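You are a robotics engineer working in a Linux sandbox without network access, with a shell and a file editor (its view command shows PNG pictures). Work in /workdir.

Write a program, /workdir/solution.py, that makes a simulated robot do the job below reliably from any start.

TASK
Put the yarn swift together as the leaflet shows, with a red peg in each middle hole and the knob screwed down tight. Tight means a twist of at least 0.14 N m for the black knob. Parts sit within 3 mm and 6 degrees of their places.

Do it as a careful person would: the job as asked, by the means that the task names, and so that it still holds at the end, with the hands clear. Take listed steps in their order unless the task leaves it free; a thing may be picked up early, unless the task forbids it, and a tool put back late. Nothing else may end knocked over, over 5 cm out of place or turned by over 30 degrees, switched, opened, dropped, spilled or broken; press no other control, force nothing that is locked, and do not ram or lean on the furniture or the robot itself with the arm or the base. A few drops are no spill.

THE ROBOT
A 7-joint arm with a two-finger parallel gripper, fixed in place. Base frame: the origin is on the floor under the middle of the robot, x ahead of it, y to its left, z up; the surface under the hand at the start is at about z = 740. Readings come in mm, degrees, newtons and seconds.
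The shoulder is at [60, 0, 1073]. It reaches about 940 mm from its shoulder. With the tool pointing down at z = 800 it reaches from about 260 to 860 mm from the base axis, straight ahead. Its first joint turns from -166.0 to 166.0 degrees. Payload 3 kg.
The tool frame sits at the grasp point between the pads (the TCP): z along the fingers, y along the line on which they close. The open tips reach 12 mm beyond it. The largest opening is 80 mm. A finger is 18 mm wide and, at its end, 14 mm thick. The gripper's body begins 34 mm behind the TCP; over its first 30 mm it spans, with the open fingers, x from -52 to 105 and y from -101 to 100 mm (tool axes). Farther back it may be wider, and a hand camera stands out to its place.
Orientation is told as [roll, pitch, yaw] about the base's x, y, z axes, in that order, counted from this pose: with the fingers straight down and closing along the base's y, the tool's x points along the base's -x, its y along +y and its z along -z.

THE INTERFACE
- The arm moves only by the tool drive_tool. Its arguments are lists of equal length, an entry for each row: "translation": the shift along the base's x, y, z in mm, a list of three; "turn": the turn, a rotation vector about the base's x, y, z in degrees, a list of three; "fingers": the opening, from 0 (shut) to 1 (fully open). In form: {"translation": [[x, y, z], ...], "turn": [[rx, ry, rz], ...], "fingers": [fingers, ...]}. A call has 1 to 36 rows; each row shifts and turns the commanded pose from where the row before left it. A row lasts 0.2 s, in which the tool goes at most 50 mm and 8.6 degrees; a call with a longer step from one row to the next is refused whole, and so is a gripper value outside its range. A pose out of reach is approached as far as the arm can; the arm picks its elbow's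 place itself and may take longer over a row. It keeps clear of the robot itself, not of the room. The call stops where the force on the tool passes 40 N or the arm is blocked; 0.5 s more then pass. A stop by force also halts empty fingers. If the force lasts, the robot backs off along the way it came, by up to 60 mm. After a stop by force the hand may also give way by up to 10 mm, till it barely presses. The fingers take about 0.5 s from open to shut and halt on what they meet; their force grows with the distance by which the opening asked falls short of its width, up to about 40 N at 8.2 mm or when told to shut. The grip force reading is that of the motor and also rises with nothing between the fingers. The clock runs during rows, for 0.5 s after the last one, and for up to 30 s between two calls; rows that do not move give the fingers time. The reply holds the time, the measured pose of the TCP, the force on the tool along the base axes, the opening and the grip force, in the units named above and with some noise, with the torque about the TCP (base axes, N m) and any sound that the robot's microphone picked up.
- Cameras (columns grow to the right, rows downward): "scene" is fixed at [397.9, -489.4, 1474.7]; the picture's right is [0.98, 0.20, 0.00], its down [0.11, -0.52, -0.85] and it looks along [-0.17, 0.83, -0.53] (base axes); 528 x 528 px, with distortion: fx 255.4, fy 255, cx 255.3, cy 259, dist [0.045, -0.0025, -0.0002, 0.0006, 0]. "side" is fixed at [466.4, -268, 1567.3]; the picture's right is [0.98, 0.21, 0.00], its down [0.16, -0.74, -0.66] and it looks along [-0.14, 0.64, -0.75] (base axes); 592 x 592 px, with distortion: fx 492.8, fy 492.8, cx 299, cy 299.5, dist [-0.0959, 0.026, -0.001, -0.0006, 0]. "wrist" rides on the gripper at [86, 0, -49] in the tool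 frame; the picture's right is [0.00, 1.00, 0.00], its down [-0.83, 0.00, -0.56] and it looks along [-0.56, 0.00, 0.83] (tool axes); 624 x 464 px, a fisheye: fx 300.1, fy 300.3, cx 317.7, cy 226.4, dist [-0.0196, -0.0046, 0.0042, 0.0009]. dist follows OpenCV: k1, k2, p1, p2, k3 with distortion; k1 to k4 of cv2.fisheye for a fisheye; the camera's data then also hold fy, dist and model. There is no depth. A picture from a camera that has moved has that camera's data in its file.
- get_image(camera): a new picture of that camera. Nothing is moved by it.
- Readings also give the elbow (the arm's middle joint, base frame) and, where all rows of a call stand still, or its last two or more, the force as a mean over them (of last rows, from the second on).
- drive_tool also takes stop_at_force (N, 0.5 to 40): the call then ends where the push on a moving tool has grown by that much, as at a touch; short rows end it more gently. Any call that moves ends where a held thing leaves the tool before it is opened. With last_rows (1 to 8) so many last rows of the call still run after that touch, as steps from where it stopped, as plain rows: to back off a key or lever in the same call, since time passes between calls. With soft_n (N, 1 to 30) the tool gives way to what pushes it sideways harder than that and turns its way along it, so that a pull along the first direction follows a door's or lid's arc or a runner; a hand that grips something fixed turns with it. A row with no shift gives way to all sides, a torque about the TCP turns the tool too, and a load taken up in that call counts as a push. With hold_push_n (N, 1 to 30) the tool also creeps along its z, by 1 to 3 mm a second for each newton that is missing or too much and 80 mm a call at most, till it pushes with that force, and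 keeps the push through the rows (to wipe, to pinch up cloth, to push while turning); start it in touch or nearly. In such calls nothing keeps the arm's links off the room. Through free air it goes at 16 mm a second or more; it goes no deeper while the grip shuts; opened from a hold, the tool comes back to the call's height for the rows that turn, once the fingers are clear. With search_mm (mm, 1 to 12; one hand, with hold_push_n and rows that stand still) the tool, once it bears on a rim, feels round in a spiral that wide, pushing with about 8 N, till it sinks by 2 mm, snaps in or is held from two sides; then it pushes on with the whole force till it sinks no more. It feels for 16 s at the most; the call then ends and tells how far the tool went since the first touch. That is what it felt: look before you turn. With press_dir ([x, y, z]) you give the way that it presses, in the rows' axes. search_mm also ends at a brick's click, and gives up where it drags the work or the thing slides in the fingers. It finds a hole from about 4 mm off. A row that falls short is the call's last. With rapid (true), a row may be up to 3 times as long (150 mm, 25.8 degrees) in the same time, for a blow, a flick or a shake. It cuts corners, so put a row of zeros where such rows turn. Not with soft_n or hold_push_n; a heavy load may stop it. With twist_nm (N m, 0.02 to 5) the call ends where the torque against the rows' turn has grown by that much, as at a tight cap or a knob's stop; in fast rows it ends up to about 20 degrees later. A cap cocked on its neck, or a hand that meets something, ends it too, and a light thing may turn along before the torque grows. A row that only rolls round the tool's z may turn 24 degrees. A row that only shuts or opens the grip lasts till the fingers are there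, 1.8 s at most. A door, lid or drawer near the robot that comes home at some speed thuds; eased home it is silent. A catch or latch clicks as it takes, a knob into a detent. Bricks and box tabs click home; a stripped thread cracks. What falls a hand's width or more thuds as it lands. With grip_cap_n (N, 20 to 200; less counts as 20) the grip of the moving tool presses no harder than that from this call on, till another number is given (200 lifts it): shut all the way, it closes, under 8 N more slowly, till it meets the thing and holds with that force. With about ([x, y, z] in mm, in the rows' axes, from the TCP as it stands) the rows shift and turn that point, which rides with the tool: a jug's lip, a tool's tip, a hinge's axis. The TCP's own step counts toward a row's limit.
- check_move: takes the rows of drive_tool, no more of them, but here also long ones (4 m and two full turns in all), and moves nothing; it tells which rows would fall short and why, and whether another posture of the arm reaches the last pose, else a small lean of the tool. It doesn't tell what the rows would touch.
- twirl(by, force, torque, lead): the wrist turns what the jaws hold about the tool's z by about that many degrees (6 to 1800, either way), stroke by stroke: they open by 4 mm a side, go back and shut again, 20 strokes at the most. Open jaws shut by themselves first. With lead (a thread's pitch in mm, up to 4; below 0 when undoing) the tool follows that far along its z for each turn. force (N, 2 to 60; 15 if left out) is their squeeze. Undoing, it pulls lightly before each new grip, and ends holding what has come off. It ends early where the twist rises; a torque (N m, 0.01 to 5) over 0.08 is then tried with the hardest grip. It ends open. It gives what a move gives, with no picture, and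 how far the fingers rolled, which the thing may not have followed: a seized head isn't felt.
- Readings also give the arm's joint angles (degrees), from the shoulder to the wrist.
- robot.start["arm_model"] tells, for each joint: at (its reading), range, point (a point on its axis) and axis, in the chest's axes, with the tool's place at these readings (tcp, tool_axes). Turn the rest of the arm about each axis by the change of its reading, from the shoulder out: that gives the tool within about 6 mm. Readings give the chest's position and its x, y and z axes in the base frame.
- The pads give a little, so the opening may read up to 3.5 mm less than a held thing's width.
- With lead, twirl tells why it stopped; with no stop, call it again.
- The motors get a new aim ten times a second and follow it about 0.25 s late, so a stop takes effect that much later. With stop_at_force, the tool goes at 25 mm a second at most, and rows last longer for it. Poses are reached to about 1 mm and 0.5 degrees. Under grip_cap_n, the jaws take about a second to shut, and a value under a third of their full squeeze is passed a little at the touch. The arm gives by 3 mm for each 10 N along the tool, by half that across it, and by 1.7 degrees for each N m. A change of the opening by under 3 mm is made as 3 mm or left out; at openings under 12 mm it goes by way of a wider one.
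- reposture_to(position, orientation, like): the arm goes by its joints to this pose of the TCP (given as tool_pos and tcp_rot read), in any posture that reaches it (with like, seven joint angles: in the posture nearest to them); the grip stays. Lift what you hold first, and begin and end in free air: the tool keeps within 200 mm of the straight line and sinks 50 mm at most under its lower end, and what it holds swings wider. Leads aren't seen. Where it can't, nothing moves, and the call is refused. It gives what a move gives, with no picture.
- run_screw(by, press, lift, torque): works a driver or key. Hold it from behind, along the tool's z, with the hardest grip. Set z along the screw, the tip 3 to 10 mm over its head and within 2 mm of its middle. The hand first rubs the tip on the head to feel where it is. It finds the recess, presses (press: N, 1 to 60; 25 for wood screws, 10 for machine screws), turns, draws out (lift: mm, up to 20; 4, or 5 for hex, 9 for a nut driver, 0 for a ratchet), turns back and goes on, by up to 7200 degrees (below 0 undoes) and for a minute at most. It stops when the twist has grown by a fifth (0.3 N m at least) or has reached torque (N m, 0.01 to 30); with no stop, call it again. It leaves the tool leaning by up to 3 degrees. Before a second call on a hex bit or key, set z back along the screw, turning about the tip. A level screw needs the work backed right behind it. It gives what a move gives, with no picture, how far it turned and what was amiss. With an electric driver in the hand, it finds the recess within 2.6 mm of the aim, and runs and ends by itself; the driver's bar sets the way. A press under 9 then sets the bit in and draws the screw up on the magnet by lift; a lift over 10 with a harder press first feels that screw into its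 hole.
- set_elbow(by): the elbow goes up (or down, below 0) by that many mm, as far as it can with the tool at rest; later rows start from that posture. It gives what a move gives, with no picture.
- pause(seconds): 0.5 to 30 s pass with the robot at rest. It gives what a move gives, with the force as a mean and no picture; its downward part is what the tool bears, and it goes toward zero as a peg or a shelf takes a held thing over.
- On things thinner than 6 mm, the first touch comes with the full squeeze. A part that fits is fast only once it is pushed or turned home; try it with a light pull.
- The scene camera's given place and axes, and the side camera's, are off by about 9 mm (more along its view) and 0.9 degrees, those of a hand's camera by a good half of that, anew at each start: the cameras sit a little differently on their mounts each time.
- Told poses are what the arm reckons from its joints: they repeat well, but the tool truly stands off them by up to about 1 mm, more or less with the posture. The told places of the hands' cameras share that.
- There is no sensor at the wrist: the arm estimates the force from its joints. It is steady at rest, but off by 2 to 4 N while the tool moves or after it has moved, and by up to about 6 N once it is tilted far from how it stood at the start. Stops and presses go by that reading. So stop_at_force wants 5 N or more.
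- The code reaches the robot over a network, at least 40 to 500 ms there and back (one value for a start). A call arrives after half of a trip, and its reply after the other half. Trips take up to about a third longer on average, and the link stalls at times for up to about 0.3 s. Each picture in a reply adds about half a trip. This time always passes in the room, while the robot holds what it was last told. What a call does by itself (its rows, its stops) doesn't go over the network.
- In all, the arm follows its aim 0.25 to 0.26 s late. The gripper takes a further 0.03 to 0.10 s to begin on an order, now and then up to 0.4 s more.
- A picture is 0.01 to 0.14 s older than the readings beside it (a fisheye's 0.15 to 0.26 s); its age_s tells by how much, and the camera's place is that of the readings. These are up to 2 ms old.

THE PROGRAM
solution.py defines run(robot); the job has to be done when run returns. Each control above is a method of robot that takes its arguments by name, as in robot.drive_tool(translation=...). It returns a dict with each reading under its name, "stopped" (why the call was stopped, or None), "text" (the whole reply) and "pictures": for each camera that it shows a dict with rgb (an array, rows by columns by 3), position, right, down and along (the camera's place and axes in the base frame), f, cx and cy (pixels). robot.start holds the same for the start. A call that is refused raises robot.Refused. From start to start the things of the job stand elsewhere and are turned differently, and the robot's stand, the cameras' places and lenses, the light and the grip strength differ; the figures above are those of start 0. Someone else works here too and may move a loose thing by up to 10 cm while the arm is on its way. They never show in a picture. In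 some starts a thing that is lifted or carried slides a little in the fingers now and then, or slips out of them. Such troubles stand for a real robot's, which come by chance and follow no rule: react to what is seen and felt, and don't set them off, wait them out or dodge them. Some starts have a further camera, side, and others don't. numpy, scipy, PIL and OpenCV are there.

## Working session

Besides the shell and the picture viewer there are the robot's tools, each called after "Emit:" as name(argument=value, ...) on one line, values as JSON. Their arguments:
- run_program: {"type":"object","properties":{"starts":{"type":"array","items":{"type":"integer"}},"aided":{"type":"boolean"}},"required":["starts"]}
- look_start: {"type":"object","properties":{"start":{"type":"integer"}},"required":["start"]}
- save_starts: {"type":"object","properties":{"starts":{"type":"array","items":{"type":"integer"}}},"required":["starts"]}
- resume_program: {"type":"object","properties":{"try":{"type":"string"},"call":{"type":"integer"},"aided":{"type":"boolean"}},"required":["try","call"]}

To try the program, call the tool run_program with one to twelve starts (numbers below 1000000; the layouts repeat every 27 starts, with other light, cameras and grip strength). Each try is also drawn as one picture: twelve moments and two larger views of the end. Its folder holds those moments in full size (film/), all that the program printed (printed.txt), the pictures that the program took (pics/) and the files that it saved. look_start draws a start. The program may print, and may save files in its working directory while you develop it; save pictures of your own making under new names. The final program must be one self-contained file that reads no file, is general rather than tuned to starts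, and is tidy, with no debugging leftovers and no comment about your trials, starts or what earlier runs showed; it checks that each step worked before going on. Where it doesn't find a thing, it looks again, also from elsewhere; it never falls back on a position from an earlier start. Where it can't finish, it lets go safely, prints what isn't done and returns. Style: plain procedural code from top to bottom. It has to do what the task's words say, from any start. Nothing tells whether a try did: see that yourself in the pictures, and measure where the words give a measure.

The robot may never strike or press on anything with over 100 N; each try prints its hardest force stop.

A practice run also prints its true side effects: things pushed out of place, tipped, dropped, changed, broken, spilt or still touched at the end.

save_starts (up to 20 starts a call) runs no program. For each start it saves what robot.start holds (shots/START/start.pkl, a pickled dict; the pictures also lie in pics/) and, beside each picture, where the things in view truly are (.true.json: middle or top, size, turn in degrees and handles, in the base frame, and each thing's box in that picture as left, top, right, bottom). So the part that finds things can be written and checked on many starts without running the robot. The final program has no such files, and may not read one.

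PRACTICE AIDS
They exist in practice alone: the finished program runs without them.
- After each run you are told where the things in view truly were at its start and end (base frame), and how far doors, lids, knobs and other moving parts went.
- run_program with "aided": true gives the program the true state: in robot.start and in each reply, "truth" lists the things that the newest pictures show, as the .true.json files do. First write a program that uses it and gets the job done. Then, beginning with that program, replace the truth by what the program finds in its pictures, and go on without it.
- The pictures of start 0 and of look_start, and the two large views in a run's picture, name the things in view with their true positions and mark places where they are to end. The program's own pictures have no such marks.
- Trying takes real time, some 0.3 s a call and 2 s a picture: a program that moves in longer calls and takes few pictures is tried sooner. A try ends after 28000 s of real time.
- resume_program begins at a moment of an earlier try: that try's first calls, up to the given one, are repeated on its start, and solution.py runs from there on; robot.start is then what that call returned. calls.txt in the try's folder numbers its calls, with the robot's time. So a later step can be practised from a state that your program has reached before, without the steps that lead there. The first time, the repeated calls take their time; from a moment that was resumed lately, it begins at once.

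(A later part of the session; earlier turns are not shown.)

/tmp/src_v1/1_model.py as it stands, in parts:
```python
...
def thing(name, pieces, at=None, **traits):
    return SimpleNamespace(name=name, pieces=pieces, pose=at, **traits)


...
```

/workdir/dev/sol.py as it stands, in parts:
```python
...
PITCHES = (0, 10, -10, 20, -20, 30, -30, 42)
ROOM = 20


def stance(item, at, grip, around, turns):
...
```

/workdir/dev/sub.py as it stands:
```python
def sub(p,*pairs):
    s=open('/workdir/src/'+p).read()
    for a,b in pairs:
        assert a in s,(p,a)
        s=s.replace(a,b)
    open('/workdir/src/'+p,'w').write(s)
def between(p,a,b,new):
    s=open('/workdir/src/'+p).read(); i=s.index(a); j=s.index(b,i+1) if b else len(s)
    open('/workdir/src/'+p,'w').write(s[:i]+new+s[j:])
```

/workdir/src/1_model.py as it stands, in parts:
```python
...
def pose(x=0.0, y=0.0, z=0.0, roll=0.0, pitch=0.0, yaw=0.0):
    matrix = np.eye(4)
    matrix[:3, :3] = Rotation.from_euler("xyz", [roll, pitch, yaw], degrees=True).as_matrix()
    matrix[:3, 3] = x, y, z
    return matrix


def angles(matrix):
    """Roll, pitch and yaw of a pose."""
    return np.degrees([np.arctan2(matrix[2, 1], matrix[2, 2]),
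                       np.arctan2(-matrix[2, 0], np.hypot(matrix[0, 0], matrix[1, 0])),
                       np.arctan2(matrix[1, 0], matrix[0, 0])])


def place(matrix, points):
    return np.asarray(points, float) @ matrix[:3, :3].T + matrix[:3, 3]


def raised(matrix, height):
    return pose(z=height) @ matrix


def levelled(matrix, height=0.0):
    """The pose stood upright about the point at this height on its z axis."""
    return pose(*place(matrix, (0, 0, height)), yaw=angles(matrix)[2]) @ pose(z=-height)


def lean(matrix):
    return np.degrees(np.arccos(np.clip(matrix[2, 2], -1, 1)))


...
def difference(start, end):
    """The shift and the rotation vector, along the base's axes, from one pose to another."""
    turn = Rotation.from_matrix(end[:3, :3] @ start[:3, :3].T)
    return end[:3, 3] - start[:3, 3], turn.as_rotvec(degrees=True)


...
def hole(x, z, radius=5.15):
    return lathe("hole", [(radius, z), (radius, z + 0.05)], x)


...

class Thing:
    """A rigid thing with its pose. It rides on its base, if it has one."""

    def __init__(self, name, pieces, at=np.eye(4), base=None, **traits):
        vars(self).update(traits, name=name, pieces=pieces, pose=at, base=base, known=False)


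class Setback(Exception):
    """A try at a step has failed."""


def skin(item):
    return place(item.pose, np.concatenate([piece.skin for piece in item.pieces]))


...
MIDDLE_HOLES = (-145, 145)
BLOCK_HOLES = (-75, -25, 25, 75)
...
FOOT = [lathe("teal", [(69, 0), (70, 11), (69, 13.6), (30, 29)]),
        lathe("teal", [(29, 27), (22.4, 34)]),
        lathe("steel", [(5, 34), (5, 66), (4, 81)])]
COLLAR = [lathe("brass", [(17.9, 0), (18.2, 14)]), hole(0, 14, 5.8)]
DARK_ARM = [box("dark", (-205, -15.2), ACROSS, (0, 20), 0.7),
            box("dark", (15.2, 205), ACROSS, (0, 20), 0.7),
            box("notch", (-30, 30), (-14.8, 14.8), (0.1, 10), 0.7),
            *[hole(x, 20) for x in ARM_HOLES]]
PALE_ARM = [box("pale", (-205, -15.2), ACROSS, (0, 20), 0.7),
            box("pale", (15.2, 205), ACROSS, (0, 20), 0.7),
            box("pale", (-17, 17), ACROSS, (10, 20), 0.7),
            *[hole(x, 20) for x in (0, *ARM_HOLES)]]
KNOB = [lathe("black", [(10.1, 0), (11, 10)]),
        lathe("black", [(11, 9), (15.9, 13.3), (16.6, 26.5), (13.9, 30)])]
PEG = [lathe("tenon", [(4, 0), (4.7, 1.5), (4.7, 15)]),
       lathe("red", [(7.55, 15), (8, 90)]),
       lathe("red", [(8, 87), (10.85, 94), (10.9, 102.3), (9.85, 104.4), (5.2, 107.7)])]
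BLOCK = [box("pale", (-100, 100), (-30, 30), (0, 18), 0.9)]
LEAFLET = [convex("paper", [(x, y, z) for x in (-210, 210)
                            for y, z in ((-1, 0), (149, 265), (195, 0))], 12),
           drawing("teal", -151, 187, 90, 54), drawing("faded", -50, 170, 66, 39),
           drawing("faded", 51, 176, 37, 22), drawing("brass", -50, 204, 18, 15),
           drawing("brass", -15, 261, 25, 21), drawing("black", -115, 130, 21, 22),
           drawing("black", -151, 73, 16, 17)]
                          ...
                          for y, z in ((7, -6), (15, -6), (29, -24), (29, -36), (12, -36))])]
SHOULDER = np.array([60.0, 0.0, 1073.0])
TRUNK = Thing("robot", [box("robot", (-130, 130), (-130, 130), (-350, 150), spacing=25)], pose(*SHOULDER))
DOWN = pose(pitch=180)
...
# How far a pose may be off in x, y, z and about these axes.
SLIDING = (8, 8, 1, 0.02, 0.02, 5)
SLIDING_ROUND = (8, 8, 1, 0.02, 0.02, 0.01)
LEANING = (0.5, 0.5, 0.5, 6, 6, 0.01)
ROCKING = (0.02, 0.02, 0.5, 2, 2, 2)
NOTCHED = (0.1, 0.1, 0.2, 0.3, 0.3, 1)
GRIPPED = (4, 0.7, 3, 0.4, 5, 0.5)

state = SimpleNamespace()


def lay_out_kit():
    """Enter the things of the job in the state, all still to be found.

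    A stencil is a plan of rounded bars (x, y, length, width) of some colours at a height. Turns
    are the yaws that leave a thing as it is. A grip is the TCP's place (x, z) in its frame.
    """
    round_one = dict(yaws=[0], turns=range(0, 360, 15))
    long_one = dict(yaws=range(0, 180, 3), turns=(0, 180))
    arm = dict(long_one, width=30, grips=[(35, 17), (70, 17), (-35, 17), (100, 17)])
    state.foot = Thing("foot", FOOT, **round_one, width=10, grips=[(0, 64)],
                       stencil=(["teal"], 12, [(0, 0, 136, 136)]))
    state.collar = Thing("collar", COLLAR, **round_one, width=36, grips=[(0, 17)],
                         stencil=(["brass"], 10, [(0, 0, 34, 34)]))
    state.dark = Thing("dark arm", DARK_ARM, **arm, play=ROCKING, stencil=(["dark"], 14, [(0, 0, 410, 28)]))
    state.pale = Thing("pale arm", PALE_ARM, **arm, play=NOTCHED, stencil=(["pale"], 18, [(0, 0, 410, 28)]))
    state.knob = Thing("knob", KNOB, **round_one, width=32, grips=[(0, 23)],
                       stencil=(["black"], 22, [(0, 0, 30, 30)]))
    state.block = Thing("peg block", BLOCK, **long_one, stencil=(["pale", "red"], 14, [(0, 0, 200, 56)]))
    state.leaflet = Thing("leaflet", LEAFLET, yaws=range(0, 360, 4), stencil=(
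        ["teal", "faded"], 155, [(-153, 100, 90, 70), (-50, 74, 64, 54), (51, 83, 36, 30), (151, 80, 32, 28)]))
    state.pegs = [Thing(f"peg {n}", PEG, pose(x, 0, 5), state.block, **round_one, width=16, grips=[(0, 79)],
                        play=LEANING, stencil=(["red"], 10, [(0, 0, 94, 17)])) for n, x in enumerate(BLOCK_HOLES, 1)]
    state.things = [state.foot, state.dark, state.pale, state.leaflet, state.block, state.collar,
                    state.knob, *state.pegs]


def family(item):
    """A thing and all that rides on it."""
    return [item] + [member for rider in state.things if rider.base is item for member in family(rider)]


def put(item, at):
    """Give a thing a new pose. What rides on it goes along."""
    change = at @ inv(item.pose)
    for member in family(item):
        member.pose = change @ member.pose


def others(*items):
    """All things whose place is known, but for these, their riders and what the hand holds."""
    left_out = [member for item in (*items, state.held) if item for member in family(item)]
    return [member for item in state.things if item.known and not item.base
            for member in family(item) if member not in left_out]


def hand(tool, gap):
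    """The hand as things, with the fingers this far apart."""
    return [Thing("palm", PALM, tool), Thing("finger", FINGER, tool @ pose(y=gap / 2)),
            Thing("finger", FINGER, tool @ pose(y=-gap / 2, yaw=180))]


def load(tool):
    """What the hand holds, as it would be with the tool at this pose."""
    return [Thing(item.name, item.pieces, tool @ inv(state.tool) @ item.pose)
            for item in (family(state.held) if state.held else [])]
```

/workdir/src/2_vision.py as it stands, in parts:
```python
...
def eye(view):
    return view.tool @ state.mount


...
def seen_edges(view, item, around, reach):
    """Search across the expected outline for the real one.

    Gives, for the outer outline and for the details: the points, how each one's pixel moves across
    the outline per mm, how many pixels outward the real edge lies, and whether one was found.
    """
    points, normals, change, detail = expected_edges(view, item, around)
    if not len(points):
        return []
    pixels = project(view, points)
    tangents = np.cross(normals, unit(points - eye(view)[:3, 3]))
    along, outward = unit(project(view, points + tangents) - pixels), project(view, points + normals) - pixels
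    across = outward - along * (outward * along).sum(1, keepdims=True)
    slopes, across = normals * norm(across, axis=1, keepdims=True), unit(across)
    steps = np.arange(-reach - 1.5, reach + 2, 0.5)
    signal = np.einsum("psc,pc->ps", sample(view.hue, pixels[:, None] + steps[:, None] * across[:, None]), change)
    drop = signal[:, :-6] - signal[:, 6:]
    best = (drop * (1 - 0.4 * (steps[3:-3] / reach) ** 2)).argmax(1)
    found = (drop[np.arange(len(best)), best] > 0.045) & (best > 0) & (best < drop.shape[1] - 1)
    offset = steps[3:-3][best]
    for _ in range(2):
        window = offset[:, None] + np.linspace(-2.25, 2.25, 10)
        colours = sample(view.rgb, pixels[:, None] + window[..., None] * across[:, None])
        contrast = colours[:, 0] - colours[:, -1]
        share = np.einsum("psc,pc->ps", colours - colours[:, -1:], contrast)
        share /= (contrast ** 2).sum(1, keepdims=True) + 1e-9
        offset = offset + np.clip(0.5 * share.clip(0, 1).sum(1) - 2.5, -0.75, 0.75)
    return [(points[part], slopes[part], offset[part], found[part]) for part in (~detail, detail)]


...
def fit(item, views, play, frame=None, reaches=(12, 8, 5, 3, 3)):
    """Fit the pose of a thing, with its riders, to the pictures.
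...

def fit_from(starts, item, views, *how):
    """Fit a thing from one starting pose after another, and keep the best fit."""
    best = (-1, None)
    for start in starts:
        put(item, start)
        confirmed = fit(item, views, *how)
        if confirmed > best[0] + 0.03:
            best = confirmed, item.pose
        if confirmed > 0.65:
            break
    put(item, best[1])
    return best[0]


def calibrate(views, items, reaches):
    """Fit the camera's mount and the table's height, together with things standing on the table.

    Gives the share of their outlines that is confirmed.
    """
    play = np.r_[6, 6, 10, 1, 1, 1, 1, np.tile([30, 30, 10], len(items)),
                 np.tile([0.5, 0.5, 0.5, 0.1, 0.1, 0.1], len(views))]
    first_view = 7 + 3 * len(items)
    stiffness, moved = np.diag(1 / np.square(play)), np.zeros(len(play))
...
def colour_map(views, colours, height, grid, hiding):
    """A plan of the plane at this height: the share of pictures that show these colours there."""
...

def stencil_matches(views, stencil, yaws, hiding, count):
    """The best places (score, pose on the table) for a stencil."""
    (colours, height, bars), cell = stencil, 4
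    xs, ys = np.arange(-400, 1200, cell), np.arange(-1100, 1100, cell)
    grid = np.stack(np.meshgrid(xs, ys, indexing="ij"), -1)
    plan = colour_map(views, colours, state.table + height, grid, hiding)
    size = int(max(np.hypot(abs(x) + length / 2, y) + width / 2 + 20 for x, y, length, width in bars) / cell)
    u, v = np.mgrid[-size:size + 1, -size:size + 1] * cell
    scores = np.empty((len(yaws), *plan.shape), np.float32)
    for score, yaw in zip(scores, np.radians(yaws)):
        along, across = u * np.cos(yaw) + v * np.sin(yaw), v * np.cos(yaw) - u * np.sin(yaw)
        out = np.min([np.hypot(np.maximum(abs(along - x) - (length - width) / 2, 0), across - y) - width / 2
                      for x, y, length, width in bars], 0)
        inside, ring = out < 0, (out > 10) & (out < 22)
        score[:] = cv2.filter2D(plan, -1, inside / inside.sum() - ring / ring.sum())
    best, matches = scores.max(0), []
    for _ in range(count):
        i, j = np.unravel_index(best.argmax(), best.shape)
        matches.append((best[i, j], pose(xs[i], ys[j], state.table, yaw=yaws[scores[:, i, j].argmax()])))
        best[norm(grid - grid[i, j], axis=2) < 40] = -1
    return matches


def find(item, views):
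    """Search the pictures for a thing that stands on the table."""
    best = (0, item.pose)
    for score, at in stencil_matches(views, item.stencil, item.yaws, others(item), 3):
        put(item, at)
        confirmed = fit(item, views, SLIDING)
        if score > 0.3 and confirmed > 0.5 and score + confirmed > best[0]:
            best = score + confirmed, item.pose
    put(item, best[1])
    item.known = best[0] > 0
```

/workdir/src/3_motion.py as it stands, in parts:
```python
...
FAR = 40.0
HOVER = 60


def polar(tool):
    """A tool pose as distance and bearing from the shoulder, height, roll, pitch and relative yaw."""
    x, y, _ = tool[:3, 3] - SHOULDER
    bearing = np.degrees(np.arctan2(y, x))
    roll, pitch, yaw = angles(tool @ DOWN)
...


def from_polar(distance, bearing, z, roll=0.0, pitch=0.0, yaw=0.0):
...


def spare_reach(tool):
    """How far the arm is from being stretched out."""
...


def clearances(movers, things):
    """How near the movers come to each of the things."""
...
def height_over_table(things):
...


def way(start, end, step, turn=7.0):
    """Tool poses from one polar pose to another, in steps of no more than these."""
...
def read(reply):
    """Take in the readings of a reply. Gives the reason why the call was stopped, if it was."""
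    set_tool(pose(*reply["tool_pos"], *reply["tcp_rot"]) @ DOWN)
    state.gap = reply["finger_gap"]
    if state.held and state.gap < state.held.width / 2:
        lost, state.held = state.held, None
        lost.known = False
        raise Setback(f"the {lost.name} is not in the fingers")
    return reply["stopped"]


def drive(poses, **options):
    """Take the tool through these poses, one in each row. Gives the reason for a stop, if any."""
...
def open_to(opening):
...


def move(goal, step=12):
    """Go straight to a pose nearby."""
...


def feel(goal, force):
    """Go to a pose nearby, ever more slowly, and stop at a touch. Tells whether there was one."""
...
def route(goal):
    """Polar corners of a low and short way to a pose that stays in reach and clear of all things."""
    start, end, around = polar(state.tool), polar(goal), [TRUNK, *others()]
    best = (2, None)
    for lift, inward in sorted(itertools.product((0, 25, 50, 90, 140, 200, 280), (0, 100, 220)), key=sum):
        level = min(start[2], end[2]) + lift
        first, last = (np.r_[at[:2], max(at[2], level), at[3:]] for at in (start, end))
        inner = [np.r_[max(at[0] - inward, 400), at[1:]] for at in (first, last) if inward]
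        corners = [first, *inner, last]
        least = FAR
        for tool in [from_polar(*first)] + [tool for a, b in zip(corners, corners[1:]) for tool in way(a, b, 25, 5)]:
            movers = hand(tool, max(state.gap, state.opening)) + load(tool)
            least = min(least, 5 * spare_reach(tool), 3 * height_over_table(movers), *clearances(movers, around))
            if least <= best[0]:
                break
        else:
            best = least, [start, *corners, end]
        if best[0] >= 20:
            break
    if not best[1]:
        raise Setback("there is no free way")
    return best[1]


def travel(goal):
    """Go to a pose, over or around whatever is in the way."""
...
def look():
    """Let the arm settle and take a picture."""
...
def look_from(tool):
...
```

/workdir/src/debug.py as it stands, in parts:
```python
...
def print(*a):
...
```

```bash
cd /workdir && cp -r src src_v1 && cat > /tmp/e.py <<'E'
from sub import *
# ---------------- model
between('1_model.py','class Thing','class Setback','''class Thing:
    """A rigid thing with its pose. It rides on its base, if it has one."""

    def __init__(self, name, pieces, at=np.eye(4), base=None, **traits):
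        vars(self).update(name=name, pieces=pieces, pose=at, base=base, known=False, seat=None,
                          rests=[np.eye(4)], fallen_grips=[])
        vars(self).update(traits)


''')
between('1_model.py','SLIDING = ','def family','''SLIDING = (8, 8, 1, 0.02, 0.02, 5)
SLIDING_ROUND = (8, 8, 1, 0.02, 0.02, 0.01)
TUMBLED = (10, 10, 15, 8, 8, 5)
LEANING = (0.5, 0.5, 0.5, 6, 6, 0.01)
ROCKING = (0.02, 0.02, 0.5, 2, 2, 2)
NOTCHED = (0.1, 0.1, 0.2, 0.3, 0.3, 1)
THREADED = (0.5, 0.5, 5, 1, 1, 0.01)
PLACED = (0.5, 0.5, 5, 3, 3, 2)
RELEASED = (2, 2, 2, 3, 3, 3)
GRIPPED = (4, 0.7, 3, 0.4, 5, 0.5)

state = SimpleNamespace()


def on_side(height, middle, yaws, pitch=90):
    """Poses of a round thing on its side, with the middle of its axis at a height over the origin."""
    return [pose(z=height, pitch=pitch, yaw=yaw) @ pose(z=-middle) for yaw in yaws]


def lay_out_kit():
    """Enter the things of the job in the state, all still to be found.

    A stencil is a plan of rounded bars (x, y, length, width) of some colours at a height, to be
    tried at some yaws. Rests are the ways in which a thing may lie under its stencil. Turns are
    the yaws that leave it as it is. A grip is the TCP's place (x, z) in its frame; for a thing that
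    has fallen over, the hand's pitch goes with it. Play is how far it can move on its base.
    """
    round_one = dict(yaws=[0], turns=range(0, 360, 15))
    long_one = dict(yaws=range(0, 180, 3), turns=(0, 180))
    arm = dict(long_one, width=30, grips=[(35, 17), (70, 17), (-35, 17), (100, 17)])
    state.foot = Thing("foot", FOOT, **round_one, width=10, grips=[(0, 64)],
                       rests=[pose(yaw=yaw) for yaw in range(0, 360, 12)],
                       stencil=(["teal"], 12, [(0, 0, 136, 136)]))
    state.collar = Thing("collar", COLLAR, **round_one, width=36, grips=[(0, 17)], play=NOTCHED,
                         rests=[np.eye(4), *on_side(18, 7, range(0, 180, 30))], fallen_grips=[(-2, 10, -45)],
                         stencil=(["brass"], 10, [(0, 0, 34, 34)]))
    state.dark = Thing("dark arm", DARK_ARM, **arm, play=ROCKING, stencil=(["dark"], 14, [(0, 0, 410, 28)]))
    state.pale = Thing("pale arm", PALE_ARM, **arm, play=NOTCHED, stencil=(["pale"], 18, [(0, 0, 410, 28)]))
    state.knob = Thing("knob", KNOB, **round_one, width=32, grips=[(0, 23)], play=THREADED,
                       rests=[np.eye(4), pose(z=30, pitch=180), *on_side(16.6, 18, range(0, 360, 40))],
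                       fallen_grips=[(-3, 21, -45), (0, 12, -138)], stencil=(["black"], 22, [(0, 0, 30, 30)]))
    state.block = Thing("peg block", BLOCK, **long_one, stencil=(["pale", "red"], 14, [(0, 0, 200, 56)]))
    state.leaflet = Thing("leaflet", LEAFLET, yaws=range(0, 360, 4), stencil=(
        ["teal", "faded"], 155, [(-153, 100, 90, 70), (-50, 74, 64, 54), (51, 83, 36, 30), (151, 80, 32, 28)]))
    peg = dict(yaws=range(0, 180, 6), turns=range(0, 360, 15), width=16, grips=[(0, 78)], play=LEANING,
               rests=on_side(9.5, 61, (0, 180), 87.6), fallen_grips=[(-7, 72, -45), (-7, 72, -52)],
               stencil=(["red"], 10, [(0, 0, 94, 17)]))
    state.pegs = [Thing(f"peg {n}", PEG, pose(x, 0, 5), state.block, **peg) for n, x in enumerate(BLOCK_HOLES, 1)]
    state.things = [state.foot, state.dark, state.pale, state.leaflet, state.block, state.collar,
                    state.knob, *state.pegs]


''')
# ---------------- vision
between('2_vision.py','def fit_from','def calibrate','''def fit_from(starts, enough, item, views, *how):
    """Fit a thing from one starting pose after another, until enough of it is confirmed."""
    best = (-1, None)
    for start in starts:
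        put(item, start)
        confirmed = fit(item, views, *how)
        if confirmed > best[0] + 0.03:
            best = confirmed, item.pose
        if confirmed > enough:
            break
    put(item, best[1])
    return best[0]


''')
between('2_vision.py','def find(',None,'''def find(item, views):
    """Search the pictures for a thing that rests on the table, or else leans on something."""
    best = (0, item.pose)
    for height, play in ((0, SLIDING), (0, TUMBLED), (30, TUMBLED), (60, TUMBLED)):
        for score, at in stencil_matches(views, item, height, others(item), 3):
            if score > 0.2:
                confirmed = fit_from([at @ rest for rest in item.rests], 0.75, item, views, play)
                merit = confirmed + score / 4 - 0.08 * (play is TUMBLED)
                if confirmed > 0.5 and merit > best[0] and height_over_table([item]) > -4:
                    best = merit, item.pose
        if best[0] > 0.85:
            break
    put(item, best[1])
    item.known = best[0] > 0
''')
sub('2_vision.py',('''def stencil_matches(views, stencil, yaws, hiding, count):
    """The best places (score, pose on the table) for a stencil."""
    (colours, height, bars), cell = stencil, 4
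    xs, ys = np.arange(-400, 1200, cell), np.arange(-1100, 1100, cell)
    grid = np.stack(np.meshgrid(xs, ys, indexing="ij"), -1)
    plan = colour_map(views, colours, state.table + height, grid, hiding)
''','''def stencil_matches(views, item, level, hiding, count):
    """The best places (score, pose) for a thing's stencil, with the thing this high over the table."""
    (colours, height, bars), yaws, level, cell = item.stencil, item.yaws, state.table + level, 4
    xs, ys = np.arange(-400, 1200, cell), np.arange(-1100, 1100, cell)
    grid = np.stack(np.meshgrid(xs, ys, indexing="ij"), -1)
    plan = colour_map(views, colours, level + height, grid, hiding)
'''),("pose(xs[i], ys[j], state.table, yaw","pose(xs[i], ys[j], level, yaw"),
('''    if not len(points):
        return []
    pixels''','''    if len(points) < 3:
        return []
    pixels'''))
# ---------------- motion
sub('3_motion.py',('''        lost, state.held = state.held, None
        lost.known = False
        raise Setback(f"the {lost.name} is not in the fingers")''','''        lost, state.held = state.held, None
        lost.known = False
        raise Setback(f"the {lost.name} has slipped out of the fingers")'''),
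('''        level = min(start[2], end[2]) + lift
''','''        level = max(min(start[2], end[2]) + lift, state.table + SAFE_HEIGHT * bool(missing()))
'''),("HOVER = 60\n","HOVER = 60\nSAFE_HEIGHT = 240\n"))
sub('1_model.py',('''def hand(tool, gap):''','''def missing():
    """The things whose place is not known."""
    return [item for item in state.things if not item.base and not item.known]


def hand(tool, gap):'''))
E
dev/py /tmp/e.py
cat > src/4_finding.py <<'E'


# ---------------------------------------------------------------- finding and checking things


def overview(bearing, distance=470):
    """A picture from high up. After each setback it is taken from a slightly different place."""
    bearing, distance = bearing + (0, 7, -7)[state.setbacks % 3], distance + (0, 40)[state.setbacks % 2]
    return look_from(from_polar(distance, np.clip(bearing, -70, 130), state.table + 410))


def spot(items, views):
    """Place things roughly by their stencils alone. Tells whether all of them show."""
    for item in items:
        score, at = stencil_matches(views, item, 0, [], 1)[0]
        put(item, at)
        item.known = score > 0.5
    return all(item.known for item in items)


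def survey():
    """Find the large parts, calibrate the camera on them, and find everything else."""
    large, views = [state.foot, state.dark, state.pale], []
    state.mount, state.table = state.told_mount, NOMINAL_TABLE
    for bearing in (polar(state.tool)[1], 45, 0, 90, -45):
        views.append(overview(bearing))
        if spot([state.foot], views):
            break
    middle = polar(state.foot.pose)[1]
    side = 1 if polar(state.tool)[1] > middle else -1
    views = []
    for offset in (32, 0, -32, -64, 64):
        views.append(overview(middle + side * offset))
        if len(views) >= 3 and spot(large, views):
            break
    else:
        raise Setback("the foot and the two arms are not all in sight")
    calibrate(views, large, (14, 10, 7, 5, 4))
    for item in (state.leaflet, state.block):
        find(item, views)

    distance, bearing = polar(state.pale.pose)[:2]
    near = [look_from(from_polar(min(distance, 680), bearing, state.table + 160, 0, pitch, yaw))
            for pitch, yaw in ((0, -90), (25, 90))]
    if calibrate(views + near, large, (14, 10, 7, 5, 4, 3, 3)) < 0.8 or not confirm(state.pale, near):
        raise Setback("the pictures do not agree with one another")
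    take_stock(views)
    state.ground = ConvexHull(np.concatenate([skin(item)[:, :2] for item in others()]))


def confirm(item, views):
    """Fit a thing that has no base anew. Tells whether it is still about where it was."""
    crossed = state.dark in family(item)[1:]
    spins = (0, 10, -10, 25, -25, 45, -45, 65, -65, 90) if crossed else [0]
    play = SLIDING if crossed or len(item.yaws) > 1 or lean(item.pose) > 1 else SLIDING_ROUND
    return fit_from([item.pose @ pose(yaw=spin) for spin in spins], 0.65, item, views, play) > 0.5


def check_seat(item, views):
    """See whether a thing sits in the seat that it was last brought to, or is near that at least."""
    base, offset = item.seat
    seat = base.pose @ offset
    put(item, seat)
    item.known = fit(item, views, PLACED) > 0.5
    off, askew = difference(seat, item.pose)
    if item.known and norm(off) < 2.5 and norm(askew) < 5.5:
        item.base = base
        put(item, seat @ pose(yaw=askew[2]))


def take_stock(views):
    """Check where all things are. Search for those that have moved, with more pictures if need be."""
    for item in state.things:
        if item.known and not item.base and item is not state.held:
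            item.known = confirm(item, views)
    middle = polar(state.foot.pose)[1]
    for offset, distance in ((-20, 600), (20, 600), (55, 520), (-55, 520), (0, 400), (None, None)):
        for item in missing():
            if item.seat:
                check_seat(item, views)
            if not item.base:
                find(item, views)
        if not missing():
            return
        if distance:
            views = views + [overview(middle + offset, distance)]
    raise Setback("not in sight: " + ", ".join(item.name for item in missing()))


def sight(item, view):
    """Fit a thing, and what it rides on, to a close picture."""
    if item.base:
        sight(item.base, view)
        before = item.pose
        if fit(item, [view], item.play) < 0.5:
            put(item, before)
            raise Setback(f"the {item.name} is not as it was")
    elif not confirm(item, [view]):
        item.known = False
        raise Setback(f"the {item.name} is no longer where it was")


def check_hold(view):
    """See how the held thing lies in the fingers."""
    item, before = state.held, state.held.pose
    local = inv(state.tool @ DOWN) @ item.pose
    centred = DOWN @ pose(local[0, 3], 0, local[2, 3], pitch=np.degrees(np.arctan2(local[0, 2], local[2, 2])))
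    starts = [state.tool @ pose(x, 0, z, pitch=pitch) @ centred for x, z, pitch in (
        (0, 0, 0), (0, 7, 0), (7, 0, 0), (-7, 0, 0), (0, 3, 12), (0, 3, -12), (0, 3, 25), (0, 3, -25))]
    if fit_from(starts, 0.65, item, [view], GRIPPED, state.tool, (28, 16, 9, 5, 3, 3)) < 0.5:
        put(item, before)
        raise Setback(f"the {item.name} cannot be made out in the fingers")
E
cat > src/5_handling.py <<'E'


# ---------------------------------------------------------------- taking and placing

PITCHES = (0, 10, -10, 20, -20, 30, -30, 42)
ROOM = 20

# Where to aim, try after try: toward the camera and across, from where the pictures put the mouth.
AIMS = ((0, 0), (1, 0), (-1, 0), (0, 0.9), (0, -0.9), (2, 0), (-2, 0), (0, 0))


def any_turn(item, cost=0.0):
    return dict.fromkeys(item.turns, cost)


def grip_pose(item, grip):
    """The tool pose for a grip. A thing that leans in its seat is taken as if it stood straight."""
    return (levelled(item.pose, grip[2, 3]) if item.base else item.pose) @ grip


def stance(item, at, grip, around, turns):
    """The best way to hold a thing at a pose with a grip: its cost and the thing's turn.

    turns gives the turns that are allowed, each with a cost of its own.
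    """
    best = (np.inf, None)
    for turn, cost in turns.items():
        tool = at @ pose(yaw=turn) @ grip
        spare, yaw = min(spare_reach(tool), spare_reach(raised(tool, HOVER))), polar(tool)[5]
        if cost < best[0] and spare > 8 and -105 < yaw < 195 and lean(tool @ DOWN) < 55:
            movers = hand(tool, item.width + ROOM)
            gaps = np.r_[clearances(movers, around), 2 * height_over_table(movers)]
            cost += 80 / spare + abs(yaw - 30) / 150 + np.sum(30 / np.maximum(gaps, 1) - 30 / FAR)
            if gaps.min() > 1.5 and cost < best[0]:
                best = cost, turn
    return best


def plan_grip(item, outlook):
    """The best grip on a thing: its cost, the grip and the thing's turn.

    outlook gives, for a grip, the cost of what is to follow for each turn.
    """
    options = [(0, *grip) for grip in item.fallen_grips] if lean(item.pose) > 45 else [
        (3 * rank + (8 + abs(pitch) / 2 if pitch else 0), x, z, pitch)
        for pitch in PITCHES for rank, (x, z) in enumerate(item.grips)]
    around, best = family(item) + others(item), (np.inf, None, None)
    for cost, x, z, pitch in options:
        if cost < best[0]:
            grip = pose(x, 0, z, pitch=pitch) @ DOWN
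            more, turn = stance(item, grip_pose(item, grip) @ inv(grip), grip, around, outlook(grip))
            if cost + more < best[0]:
                best = cost + more, grip, turn
    return best


def bound_for(item, goal, turns):
    """The outlook for a thing that is to be carried to a goal and put there in one of these turns."""
    return lambda grip: any_turn(item, stance(item, goal, grip, others(item), turns)[0])


def reach_for(item, outlook):
    """Bring the open fingers around a thing."""
    _, grip, turn = plan_grip(item, outlook)
    if grip is None:
        raise Setback(f"there is no way to take the {item.name}")
    grip = pose(yaw=turn) @ grip
    state.opening = item.width + ROOM
    travel(raised(grip_pose(item, grip), HOVER))
    sight(item, look())
    move(raised(grip_pose(item, grip), 40))
    if feel(grip_pose(item, grip), 9):
        raise Setback(f"the hand met something over the {item.name}")
    sight(item, look())
    if norm(difference(state.tool, grip_pose(item, grip))[0]) > 6:
        raise Setback(f"the {item.name} is not between the fingers")
    move(grip_pose(item, grip))
    return turn


def close_on(item):
    open_to(0)
    if abs(state.gap - item.width) > 4:
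        open_to(item.width + ROOM)
        raise Setback(f"the fingers did not close on the {item.name}")


def pick(item, goal, turns):
    """Take a thing up, with a grip that suits its goal."""
    if state.held is item:
        return
    turn = reach_for(item, bound_for(item, goal, turns))
    close_on(item)
    item.origin, item.pose = item.pose, item.pose @ pose(yaw=turn)
    state.held, item.source, item.base, item.known = item, item.base, None, True
    move(raised(state.tool, 30), 6)
    check_hold(look())


def holding_at(at):
    """The tool pose that brings the held thing to this pose."""
    return at @ inv(state.held.pose) @ state.tool


def best_turn(at, turns):
    """The turn in which the held thing is best put at a pose."""
    turn = stance(state.held, at, inv(state.held.pose) @ state.tool, others(), turns)[1]
    if turn is None:
        raise Setback(f"there is no room to place the {state.held.name}")
    return turn


def let_go():
    """Open the fingers, see that the thing clings to neither, and lift the hand off."""
    item, state.held = state.held, None
    at, tool = item.pose, state.tool
    for nudge in (0, 2, -2):
        open_to(item.width + 5)
        feel(raised(tool @ pose(x=nudge), -2.5), 7)
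        open_to(item.width + ROOM)
        put(item, at)
        confirmed = fit(item, [look()], RELEASED, None, (28, 16, 9, 5, 3))
        aside = place(inv(state.tool) @ item.pose, place(inv(at), tool[:3, 3]))[1]
        if confirmed > 0.5 and abs(aside) < 5:
            break
    move(raised(state.tool, HOVER))


def set_down(at):
    """Put the held thing on the table."""
    item = state.held
    at = at @ pose(yaw=best_turn(at, any_turn(item)))
    travel(holding_at(raised(at, 25)))
    check_hold(look())
    move(holding_at(raised(at, 12)))
    feel(holding_at(raised(at, -3)), 7)
    let_go()
    put(item, pose(*item.pose[:2, 3] - at[:2, 3]) @ at)
    sight(item, look())


def shift(item, at):
    """Move a thing to another pose on the table."""
    pick(item, at, any_turn(item))
    set_down(at)


def insert(item, base, mouth, turns, depth, force, slack):
    """Take a thing and lower it into its seat, which lies depth under a mouth on the base.

    It goes down until it meets this force, or to slack under its seat.
    """
    def over_mouth(height, aim=(0, 0)):
        aside = place(pose(yaw=angles(state.tool)[2]), (*aim, height))
        return pose(*place(base.pose, mouth) + aside, yaw=angles(base.pose)[2] + turn)

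    def sunk():
        return place(base.pose, mouth)[2] - item.pose[2, 3]

    turn, height = 0, 4
    pick(item, over_mouth(-depth), turns)
    turn = best_turn(over_mouth(-depth), turns)
    item.seat = base, pose(*mouth) @ pose(z=-depth, yaw=turn)
    travel(holding_at(over_mouth(25)))
    for aim in AIMS:
        for _ in range(6):
            view = look()
            check_hold(view)
            sight(base, view)
            off, askew = difference(item.pose, over_mouth(height, aim))
            if norm(off[:2]) < 0.45 and abs(off[2]) < 2 and norm(askew) < 0.8:
                break
            move(holding_at(over_mouth(height, aim)))
        if sunk() < 1.5:
            feel(holding_at(over_mouth(-3.5, aim)), 6)
        if sunk() > 1.5:
            feel(holding_at(over_mouth(-depth - slack, aim)), force)
            if sunk() > depth - 2.5:
                return
        # The cross tips away under a push, so a peg has to go all the way back.
        height = 4 - (sunk() if base is state.foot else 0)
        move(holding_at(over_mouth(height, aim)))
    raise Setback(f"the {item.name} does not go into its seat")


def leave_seated():
    """Let go of the held thing and see that it sits in its seat."""
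    item = state.held
    let_go()
    view = look()
    sight(item.seat[0], view)
    check_seat(item, [view])
    if not item.base:
        raise Setback(f"the {item.name} does not sit right")


def plug_in(peg, base, mouth, depth):
    """Stand a peg in a hole. The fingers best close along the base, which then gives way sideways."""
    insert(peg, base, mouth, PEG_TURNS, depth, 6, 4)
    move(holding_at(base.pose @ peg.seat[1]))
    leave_seated()


def put_back():
    """Return the held thing to where it was taken from."""
    item = state.held
    if item.source is state.block:
        along = place(inv(state.block.pose), item.origin[:3, 3])[0]
        plug_in(item, state.block, (min(BLOCK_HOLES, key=lambda x: abs(x - along)), 0, 18), 13)
    else:
        set_down(item.origin)
E
cat > src/6_room.py <<'E'


# ---------------------------------------------------------------- making room

CROSS_YAWS = np.arange(0, 180, 5)


def want(gap, ample, scant):
    """A cost that is nothing where a gap is ample, and 10 where it is scant."""
    return 10 * (np.maximum(ample - gap, 0) / (ample - scant)) ** 2


def gaps_to(things, spots, above=-5):
    """How far spots on the table are from the parts of things that stand higher than this."""
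    points = np.concatenate([skin(item) for item in things])
    return cKDTree(points[points[:, 2] > state.table + above, :2]).query(spots)[0]


def spots_around(item, margin):
    """Spots near a thing that lie by a margin inside the area known to be table."""
    spots = item.pose[:2, 3] + np.mgrid[-360:361:15, -360:361:15].reshape(2, -1).T
    return spots[(spots @ state.ground.equations[:, :2].T + state.ground.equations[:, 2]).max(1) < -margin]


def bar_gaps(points, site):
    """For each yaw of an arm on a spindle at this site: how near it comes to these points."""
    x, y = (np.reshape(points, (-1, 3))[:, :2] - site).T
    cos, sin = np.cos(np.radians(CROSS_YAWS))[:, None], np.sin(np.radians(CROSS_YAWS))[:, None]
    return np.maximum(abs(x * cos + y * sin) - 205, abs(y * cos - x * sin) - 15).min(1, initial=500)


def cross_costs(site, wanted):
    """For each yaw of the dark arm: how awkward the cross would stand at this site.

    The wanted things have to be taken from the table beside it.
    """
    paper = skin(state.leaflet)
    paper = paper[abs(paper[:, 2] - state.table - 55) < 12]
    pegs = [peg.pose[:3, 3] for peg in state.pegs if peg.base is state.block]
    ways = np.c_[np.cos(np.radians(CROSS_YAWS)), np.sin(np.radians(CROSS_YAWS))]
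    farthest_hole = norm(site - SHOULDER[:2] + np.multiply.outer(MIDDLE_HOLES, ways), axis=2).max(0)
    either = (want(bar_gaps(paper, site), 30, 12) + want(bar_gaps(pegs, site), 75, 40)
              + want(807 - farthest_hole, 45, 22)
              + want(bar_gaps([place(item.pose, (0, 0, item.grips[0][1])) for item in wanted], site), 125, 80))
    if not state.knob.base:
        either += np.minimum(want(bar_gaps(state.knob.pose[:3, 3], site), 115, 20), 3)
    costs = either + np.roll(either, len(either) // 2)
    if not state.pale.base:
        costs += want(bar_gaps(skin(state.pale)[::7], site), 35, 15)
        costs += want(bar_gaps(state.pale.pose[:3, 3], site), 130, 112)
    return costs


def shoves(way_to_go, turn, step):
    """The changes of pose that take the foot along the table and turn the cross, step by step."""
    centre = pose(*state.foot.pose[:3, 3])
    count = int(max(norm(way_to_go), 2 * abs(turn)) / step) + 2
    return [pose(*share * way_to_go) @ centre @ pose(yaw=share * turn) @ inv(centre)
            for share in np.linspace(0, 1, count + 1)[1:]]


def can_shove(way_to_go, turn):
    around = others(state.foot)
    for change in shoves(way_to_go, turn, 12):
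        swift = [Thing(item.name, item.pieces, change @ item.pose) for item in family(state.foot)]
        if clearances(swift, around).min() < 5:
            return False
    return True


def shove(way_to_go, turn):
    """Slide the foot over the table and turn the cross. The foot is too heavy to be lifted safely."""
    foot = state.foot
    handle = next(item for item in (state.pale, state.dark, foot) if item in family(foot))
    stages, around = [change @ handle.pose for change in shoves(way_to_go, turn, 40)], others(foot)
    reach_for(handle, lambda grip: {spin: max(stance(handle, at, grip, around, {spin: 0})[0] for at in stages)
                                    for spin in handle.turns})
    close_on(handle)
    changes = shoves(way_to_go, turn, 6)
    stopped = drive([change @ raised(state.tool, 2 * (handle is foot)) for change in changes])
    put(foot, changes[-1] @ foot.pose)
    open_to(handle.width + ROOM)
    move(raised(state.tool, HOVER))
    sight(foot, look())
    if stopped:
        raise Setback(f"the foot could not be slid: {stopped}")


def make_room(wanted=()):
    """Choose where and how the cross is to lie, and bring the foot, with what is on it, there."""
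    foot, here = state.foot, state.foot.pose[:2, 3]
    turns = ((CROSS_YAWS - angles(state.dark.pose)[2] + 90) % 180 - 90) * bool(state.dark.base)
    turns[abs(turns) <= 2.5] = 0
    turning = np.where(turns, 6 + abs(turns) / 15, 0)
    options = [(cost, 0 * here, index) for index, cost in enumerate(cross_costs(here, wanted) + turning)]
    staying = min(cost for cost, _, index in options if not turns[index])

    spots, around = spots_around(foot, 45), others(foot)
    small = [item for item in (state.collar, state.knob) if not item.base]
    costs = (10 + norm(spots - here, axis=1) / 25 + want(gaps_to(around, spots) - 70, 28, 16)
             + sum(want(gaps_to([item], spots) - 70, 40, 20) for item in small))
    passable = gaps_to(around, np.linspace(here + 0 * spots, spots, 12)[1:]).min(0) > 76
    for cost, site in zip(costs[passable], spots[passable]):
        if cost < staying:
            by_yaw = cost + cross_costs(site, wanted) + turning
            options.append((by_yaw.min(), site - here, by_yaw.argmin()))

    for _, way_to_go, index in sorted(options, key=lambda option: option[0]):
        state.cross_yaw = CROSS_YAWS[index]
        if not (way_to_go.any() or turns[index]):
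            return
        if can_shove(way_to_go, turns[index]):
            shove(way_to_go, turns[index])
            return


def knob_is_handy(coming=()):
    """Whether the knob can be taken from straight above, also once these things are in place."""
    knob = state.knob
    grip = pose(z=knob.grips[0][1]) @ DOWN
    return stance(knob, knob.pose, grip, [*others(knob), *coming], any_turn(knob))[0] < 13


def handy_spot(coming=()):
    """A pose on the table, near the knob, with room for the hand all round."""
    around, spots = [*others(state.knob), *coming], spots_around(state.knob, 5)
    costs = (norm(spots - state.knob.pose[:2, 3], axis=1) / 60
             + want(gaps_to(around, spots), 60, 40) + want(gaps_to(around, spots, 40), 135, 80)
             + want(800 - norm(spots - SHOULDER[:2], axis=1), 90, 30))
    return pose(*spots[costs.argmin()], state.table)
E
cat > src/7_job.py <<'E'


# ---------------------------------------------------------------- the job

SPINDLE_TIP = (0, 0, 81)
COLLAR_SEAT, ARM_SEAT, KNOB_SEAT = 34, 48, 70
THREAD_PITCH = 1.25
TIGHT = 0.25


def slide_on(item, height, turns):
    """Put a part over the spindle and down to this height on the foot."""
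    insert(item, state.foot, SPINDLE_TIP, dict.fromkeys(turns, 0), SPINDLE_TIP[2] - height, 12, 1.5)
    leave_seated()


def mount_dark_arm():
    """Put the dark arm on, after moving the knob if the cross would come to be in its way."""
    foot = state.foot
    make_room()
    cross = [Thing("arm", PALE_ARM, pose(*foot.pose[:2, 3], state.table + ARM_SEAT, yaw=state.cross_yaw + yaw))
             for yaw in (0, 90)]
    if lean(state.knob.pose) < 45 and not knob_is_handy(cross):
        shift(state.knob, handy_spot(cross))
    slide_on(state.dark, ARM_SEAT, state.cross_yaw - angles(foot.pose)[2] + np.array([0, 180]))


def mount_pale_arm():
    make_room()
    slide_on(state.pale, ARM_SEAT, angles(inv(state.foot.pose) @ state.dark.pose)[2] + np.array([90, 270]))


def start_knob():
    """Set the knob on the end of the thread."""
    knob = state.knob
    if not knob_is_handy():
        make_room([knob])
    if lean(knob.pose) > 135:
        # It stands on its head. Set down this far over, it drops on its side.
        at = handy_spot()
        shift(knob, at @ pose(yaw=polar(at)[1]) @ pose(z=18, pitch=118) @ pose(z=-18))
    elif lean(knob.pose) < 45 and not knob_is_handy():
        shift(knob, handy_spot())
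    insert(knob, state.foot, SPINDLE_TIP, any_turn(knob), 3.5, 6, 2)
    leave_seated()


def tighten_knob():
    """Screw the knob down until it takes the twist and stands on the spindle's shoulder."""
    knob, foot = state.knob, state.foot
    reach_for(knob, lambda grip: any_turn(knob, 0 if lean(grip @ DOWN) < 1 else np.inf))
    for _ in range(7):
        state.opening = knob.width + 10
        stopped = read(state.robot.twirl(by=720, force=20, torque=TIGHT, lead=THREAD_PITCH))
        open_to(knob.width + ROOM)
        height = state.tool[2, 3] - foot.pose[2, 3] - knob.grips[0][1]
        put(knob, foot.pose @ pose(z=np.clip(height, KNOB_SEAT, 78)))
        view = look()
        sight(foot, view)
        if fit(knob, [view], THREADED) < 0.5:
            knob.base, knob.known = None, False
            raise Setback("the knob has come off the spindle")
        height = knob.pose[2, 3] - foot.pose[2, 3]
        if stopped and "twist" in stopped and height < KNOB_SEAT + 1.5:
            state.tight = True
            move(raised(state.tool, HOVER))
            return
        move(pose(*place(foot.pose, (0, 0, height + knob.grips[0][1])), yaw=angles(state.tool @ DOWN)[2]) @ DOWN)
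    raise Setback("the knob does not get tight")


def empty_holes():
    """The middle holes without a peg, as arm and place along it."""
    return [(arm, x) for arm in (state.dark, state.pale) for x in MIDDLE_HOLES
            if not any(peg.base is arm and x * place(inv(arm.pose), peg.pose[:3, 3])[0] > 0 for peg in state.pegs)]


def next_peg():
    """A peg, arm and hole that go together: fallen and near pegs first, to holes far from the block."""
    holes = sorted(empty_holes(), key=lambda spot: -norm(place(spot[0].pose, (spot[1], 0, 0)) - state.block.pose[:3, 3]))
    pegs = sorted((peg for peg in state.pegs if peg.base in (None, state.block)),
                  key=lambda peg: (bool(peg.base), norm(peg.pose[:3, 3] - state.foot.pose[:3, 3])))
    for peg, (arm, x) in itertools.product(pegs, holes):
        if plan_grip(peg, bound_for(peg, levelled(arm.pose @ pose(x, 0, 5)), PEG_TURNS))[0] < np.inf:
            return peg, arm, x
    return None


def set_peg():
    choice = next_peg()
    if not choice:
        make_room([peg for peg in state.pegs if not peg.base])
        choice = next_peg()
    if not choice:
        raise Setback("no peg can be brought to a hole")
    peg, arm, x = choice
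    plug_in(peg, arm, (x, 0, 20), 15)


def inspect():
    """Look at the finished swift from above."""
    distance, bearing = polar(state.foot.pose)[:2]
    views = [overview(bearing + offset, distance - 120) for offset in (-8, 8)]
    if not confirm(state.foot, views):
        raise Setback("the swift is not as it was left")
    for peg in state.pegs:
        if fit(peg, views, LEANING) < 0.4:
            peg.base, peg.known = None, False
            raise Setback(f"the {peg.name} has left its hole")


def assemble():
    """Do the steps of the leaflet that are still to be done."""
    if not state.collar.base:
        make_room()
        slide_on(state.collar, COLLAR_SEAT, state.collar.turns)
    if not state.dark.base:
        mount_dark_arm()
    if not state.pale.base:
        mount_pale_arm()
    if not state.knob.base:
        start_knob()
    if not state.tight:
        tighten_knob()
    while empty_holes():
        set_peg()
    inspect()


def free_hand():
    """Lift the hand and put back what it holds. Failing that, lower the thing until it rests."""
    move(raised(state.tool, HOVER * (state.tool[2, 3] < state.table + 200)))
    if state.held:
        try:
            put_back()
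        except Setback as trouble:
            print(f"Setback: {trouble}")
    if state.held:
        item = state.held
        travel(raised(pose(*item.origin[:3, 3] - item.pose[:3, 3]) @ state.tool, 50))
        feel(raised(state.tool, -height_over_table([item]) - 5), 7)
        item.known = False
        let_go()


def regroup():
    """Free the hand and see how things stand now."""
    if state.ground is None:
        survey()
        return
    free_hand()
    state.opening, middle = 80, polar(state.foot.pose)[1]
    take_stock([look()] + [overview(middle + offset) for offset in (-30, 0, 30)])


def give_up():
    """Free the hand and tell what is not done."""
    try:
        free_hand()
    except (Setback, state.robot.Refused) as trouble:
        print(f"Setback: {trouble}")
    left = [f"the {item.name} is not on" for item in (state.collar, state.dark, state.pale, state.knob)
            if not item.base]
    left += ["the knob is not tight"] * (not state.tight)
    left += [f"{len(empty_holes())} middle holes have no peg"] * bool(empty_holes())
    print("Not done: " + ("; ".join(left) or "the last check failed"))


def run(robot):
    vars(state).update(robot=robot, held=None, opening=80, mount=None, told_mount=None, table=NOMINAL_TABLE,
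                       ground=None, tight=False, setbacks=0)
    lay_out_kit()
    read(robot.pause(seconds=0.5))
    while state.setbacks < 15:
        try:
            regroup()
            assemble()
            print("The yarn swift is put together.")
            return
        except (Setback, robot.Refused) as trouble:
            print(f"Setback: {trouble}")
            state.setbacks += 1
    give_up()
E
cat > /tmp/e.py <<'E'
from sub import *
sub('1_model.py',("SHOULDER = np","NOMINAL_TABLE = 740.0\nSHOULDER = np"))
sub('5_handling.py',("ROOM = 20\n","ROOM = 20\nPEG_TURNS = {turn: 4 * abs(np.cos(np.radians(turn))) for turn in range(0, 360, 15)}\n"))
E
dev/py /tmp/e.py; ls shots | head -3; ls shots/0 shots/0/pics; python3 -c "
import json,glob
print(json.dumps(json.load(open(glob.glob('/workdir/shots/0/pics/*scene*true.json')[0])))[:700])"; ls dev
```

```text
0
1
10
shots/0:
pics
start.pkl

shots/0/pics:
000_scene.json
000_scene.png
000_scene.true.json
000_side.json
000_side.png
000_side.true.json
000_wrist.json
000_wrist.png
000_wrist.true.json
{"time_s": 0.0, "things": [{"name": "swift foot", "centre": [425.0, 527.0, 781.0], "size": [140.0, 140.0, 81.0], "yaw": -67.0, "tilt": 0, "foot_top_z": [740.0, 821.0], "box": [288, 260, 318, 284]}, {"name": "brass collar", "centre": [296.0, 423.0, 747.0], "size": [36.0, 36.0, 14.0], "yaw": 20.0, "tilt": 0, "foot_top_z": [740.0, 754.0], "box": [268, 279, 276, 287]}, {"name": "dark lower arm", "centre": [58.0, 621.0, 750.0], "size": [410.0, 30.0, 20.0], "yaw": -28.0, "tilt": 0, "foot_top_z": [740.0, 760.0], "box": [206, 238, 266, 271]}, {"name": "pale upper arm", "centre": [465.0, 198.0, 750.0], "size": [410.0, 30.0, 20.0], "yaw": -38.0, "tilt": 0, "foot_top_z": [740.0, 760.0], "box": [268, 29
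build.sh
bundle.py
cal.pkl
cam.py
collect.py
colstat.py
data.py
dims.py
ins
lg
lib0.py
mont.py
mounts.pkl
py
qs
rp.py
sol.py
sub.py
sum.py
tr
vt.py
```

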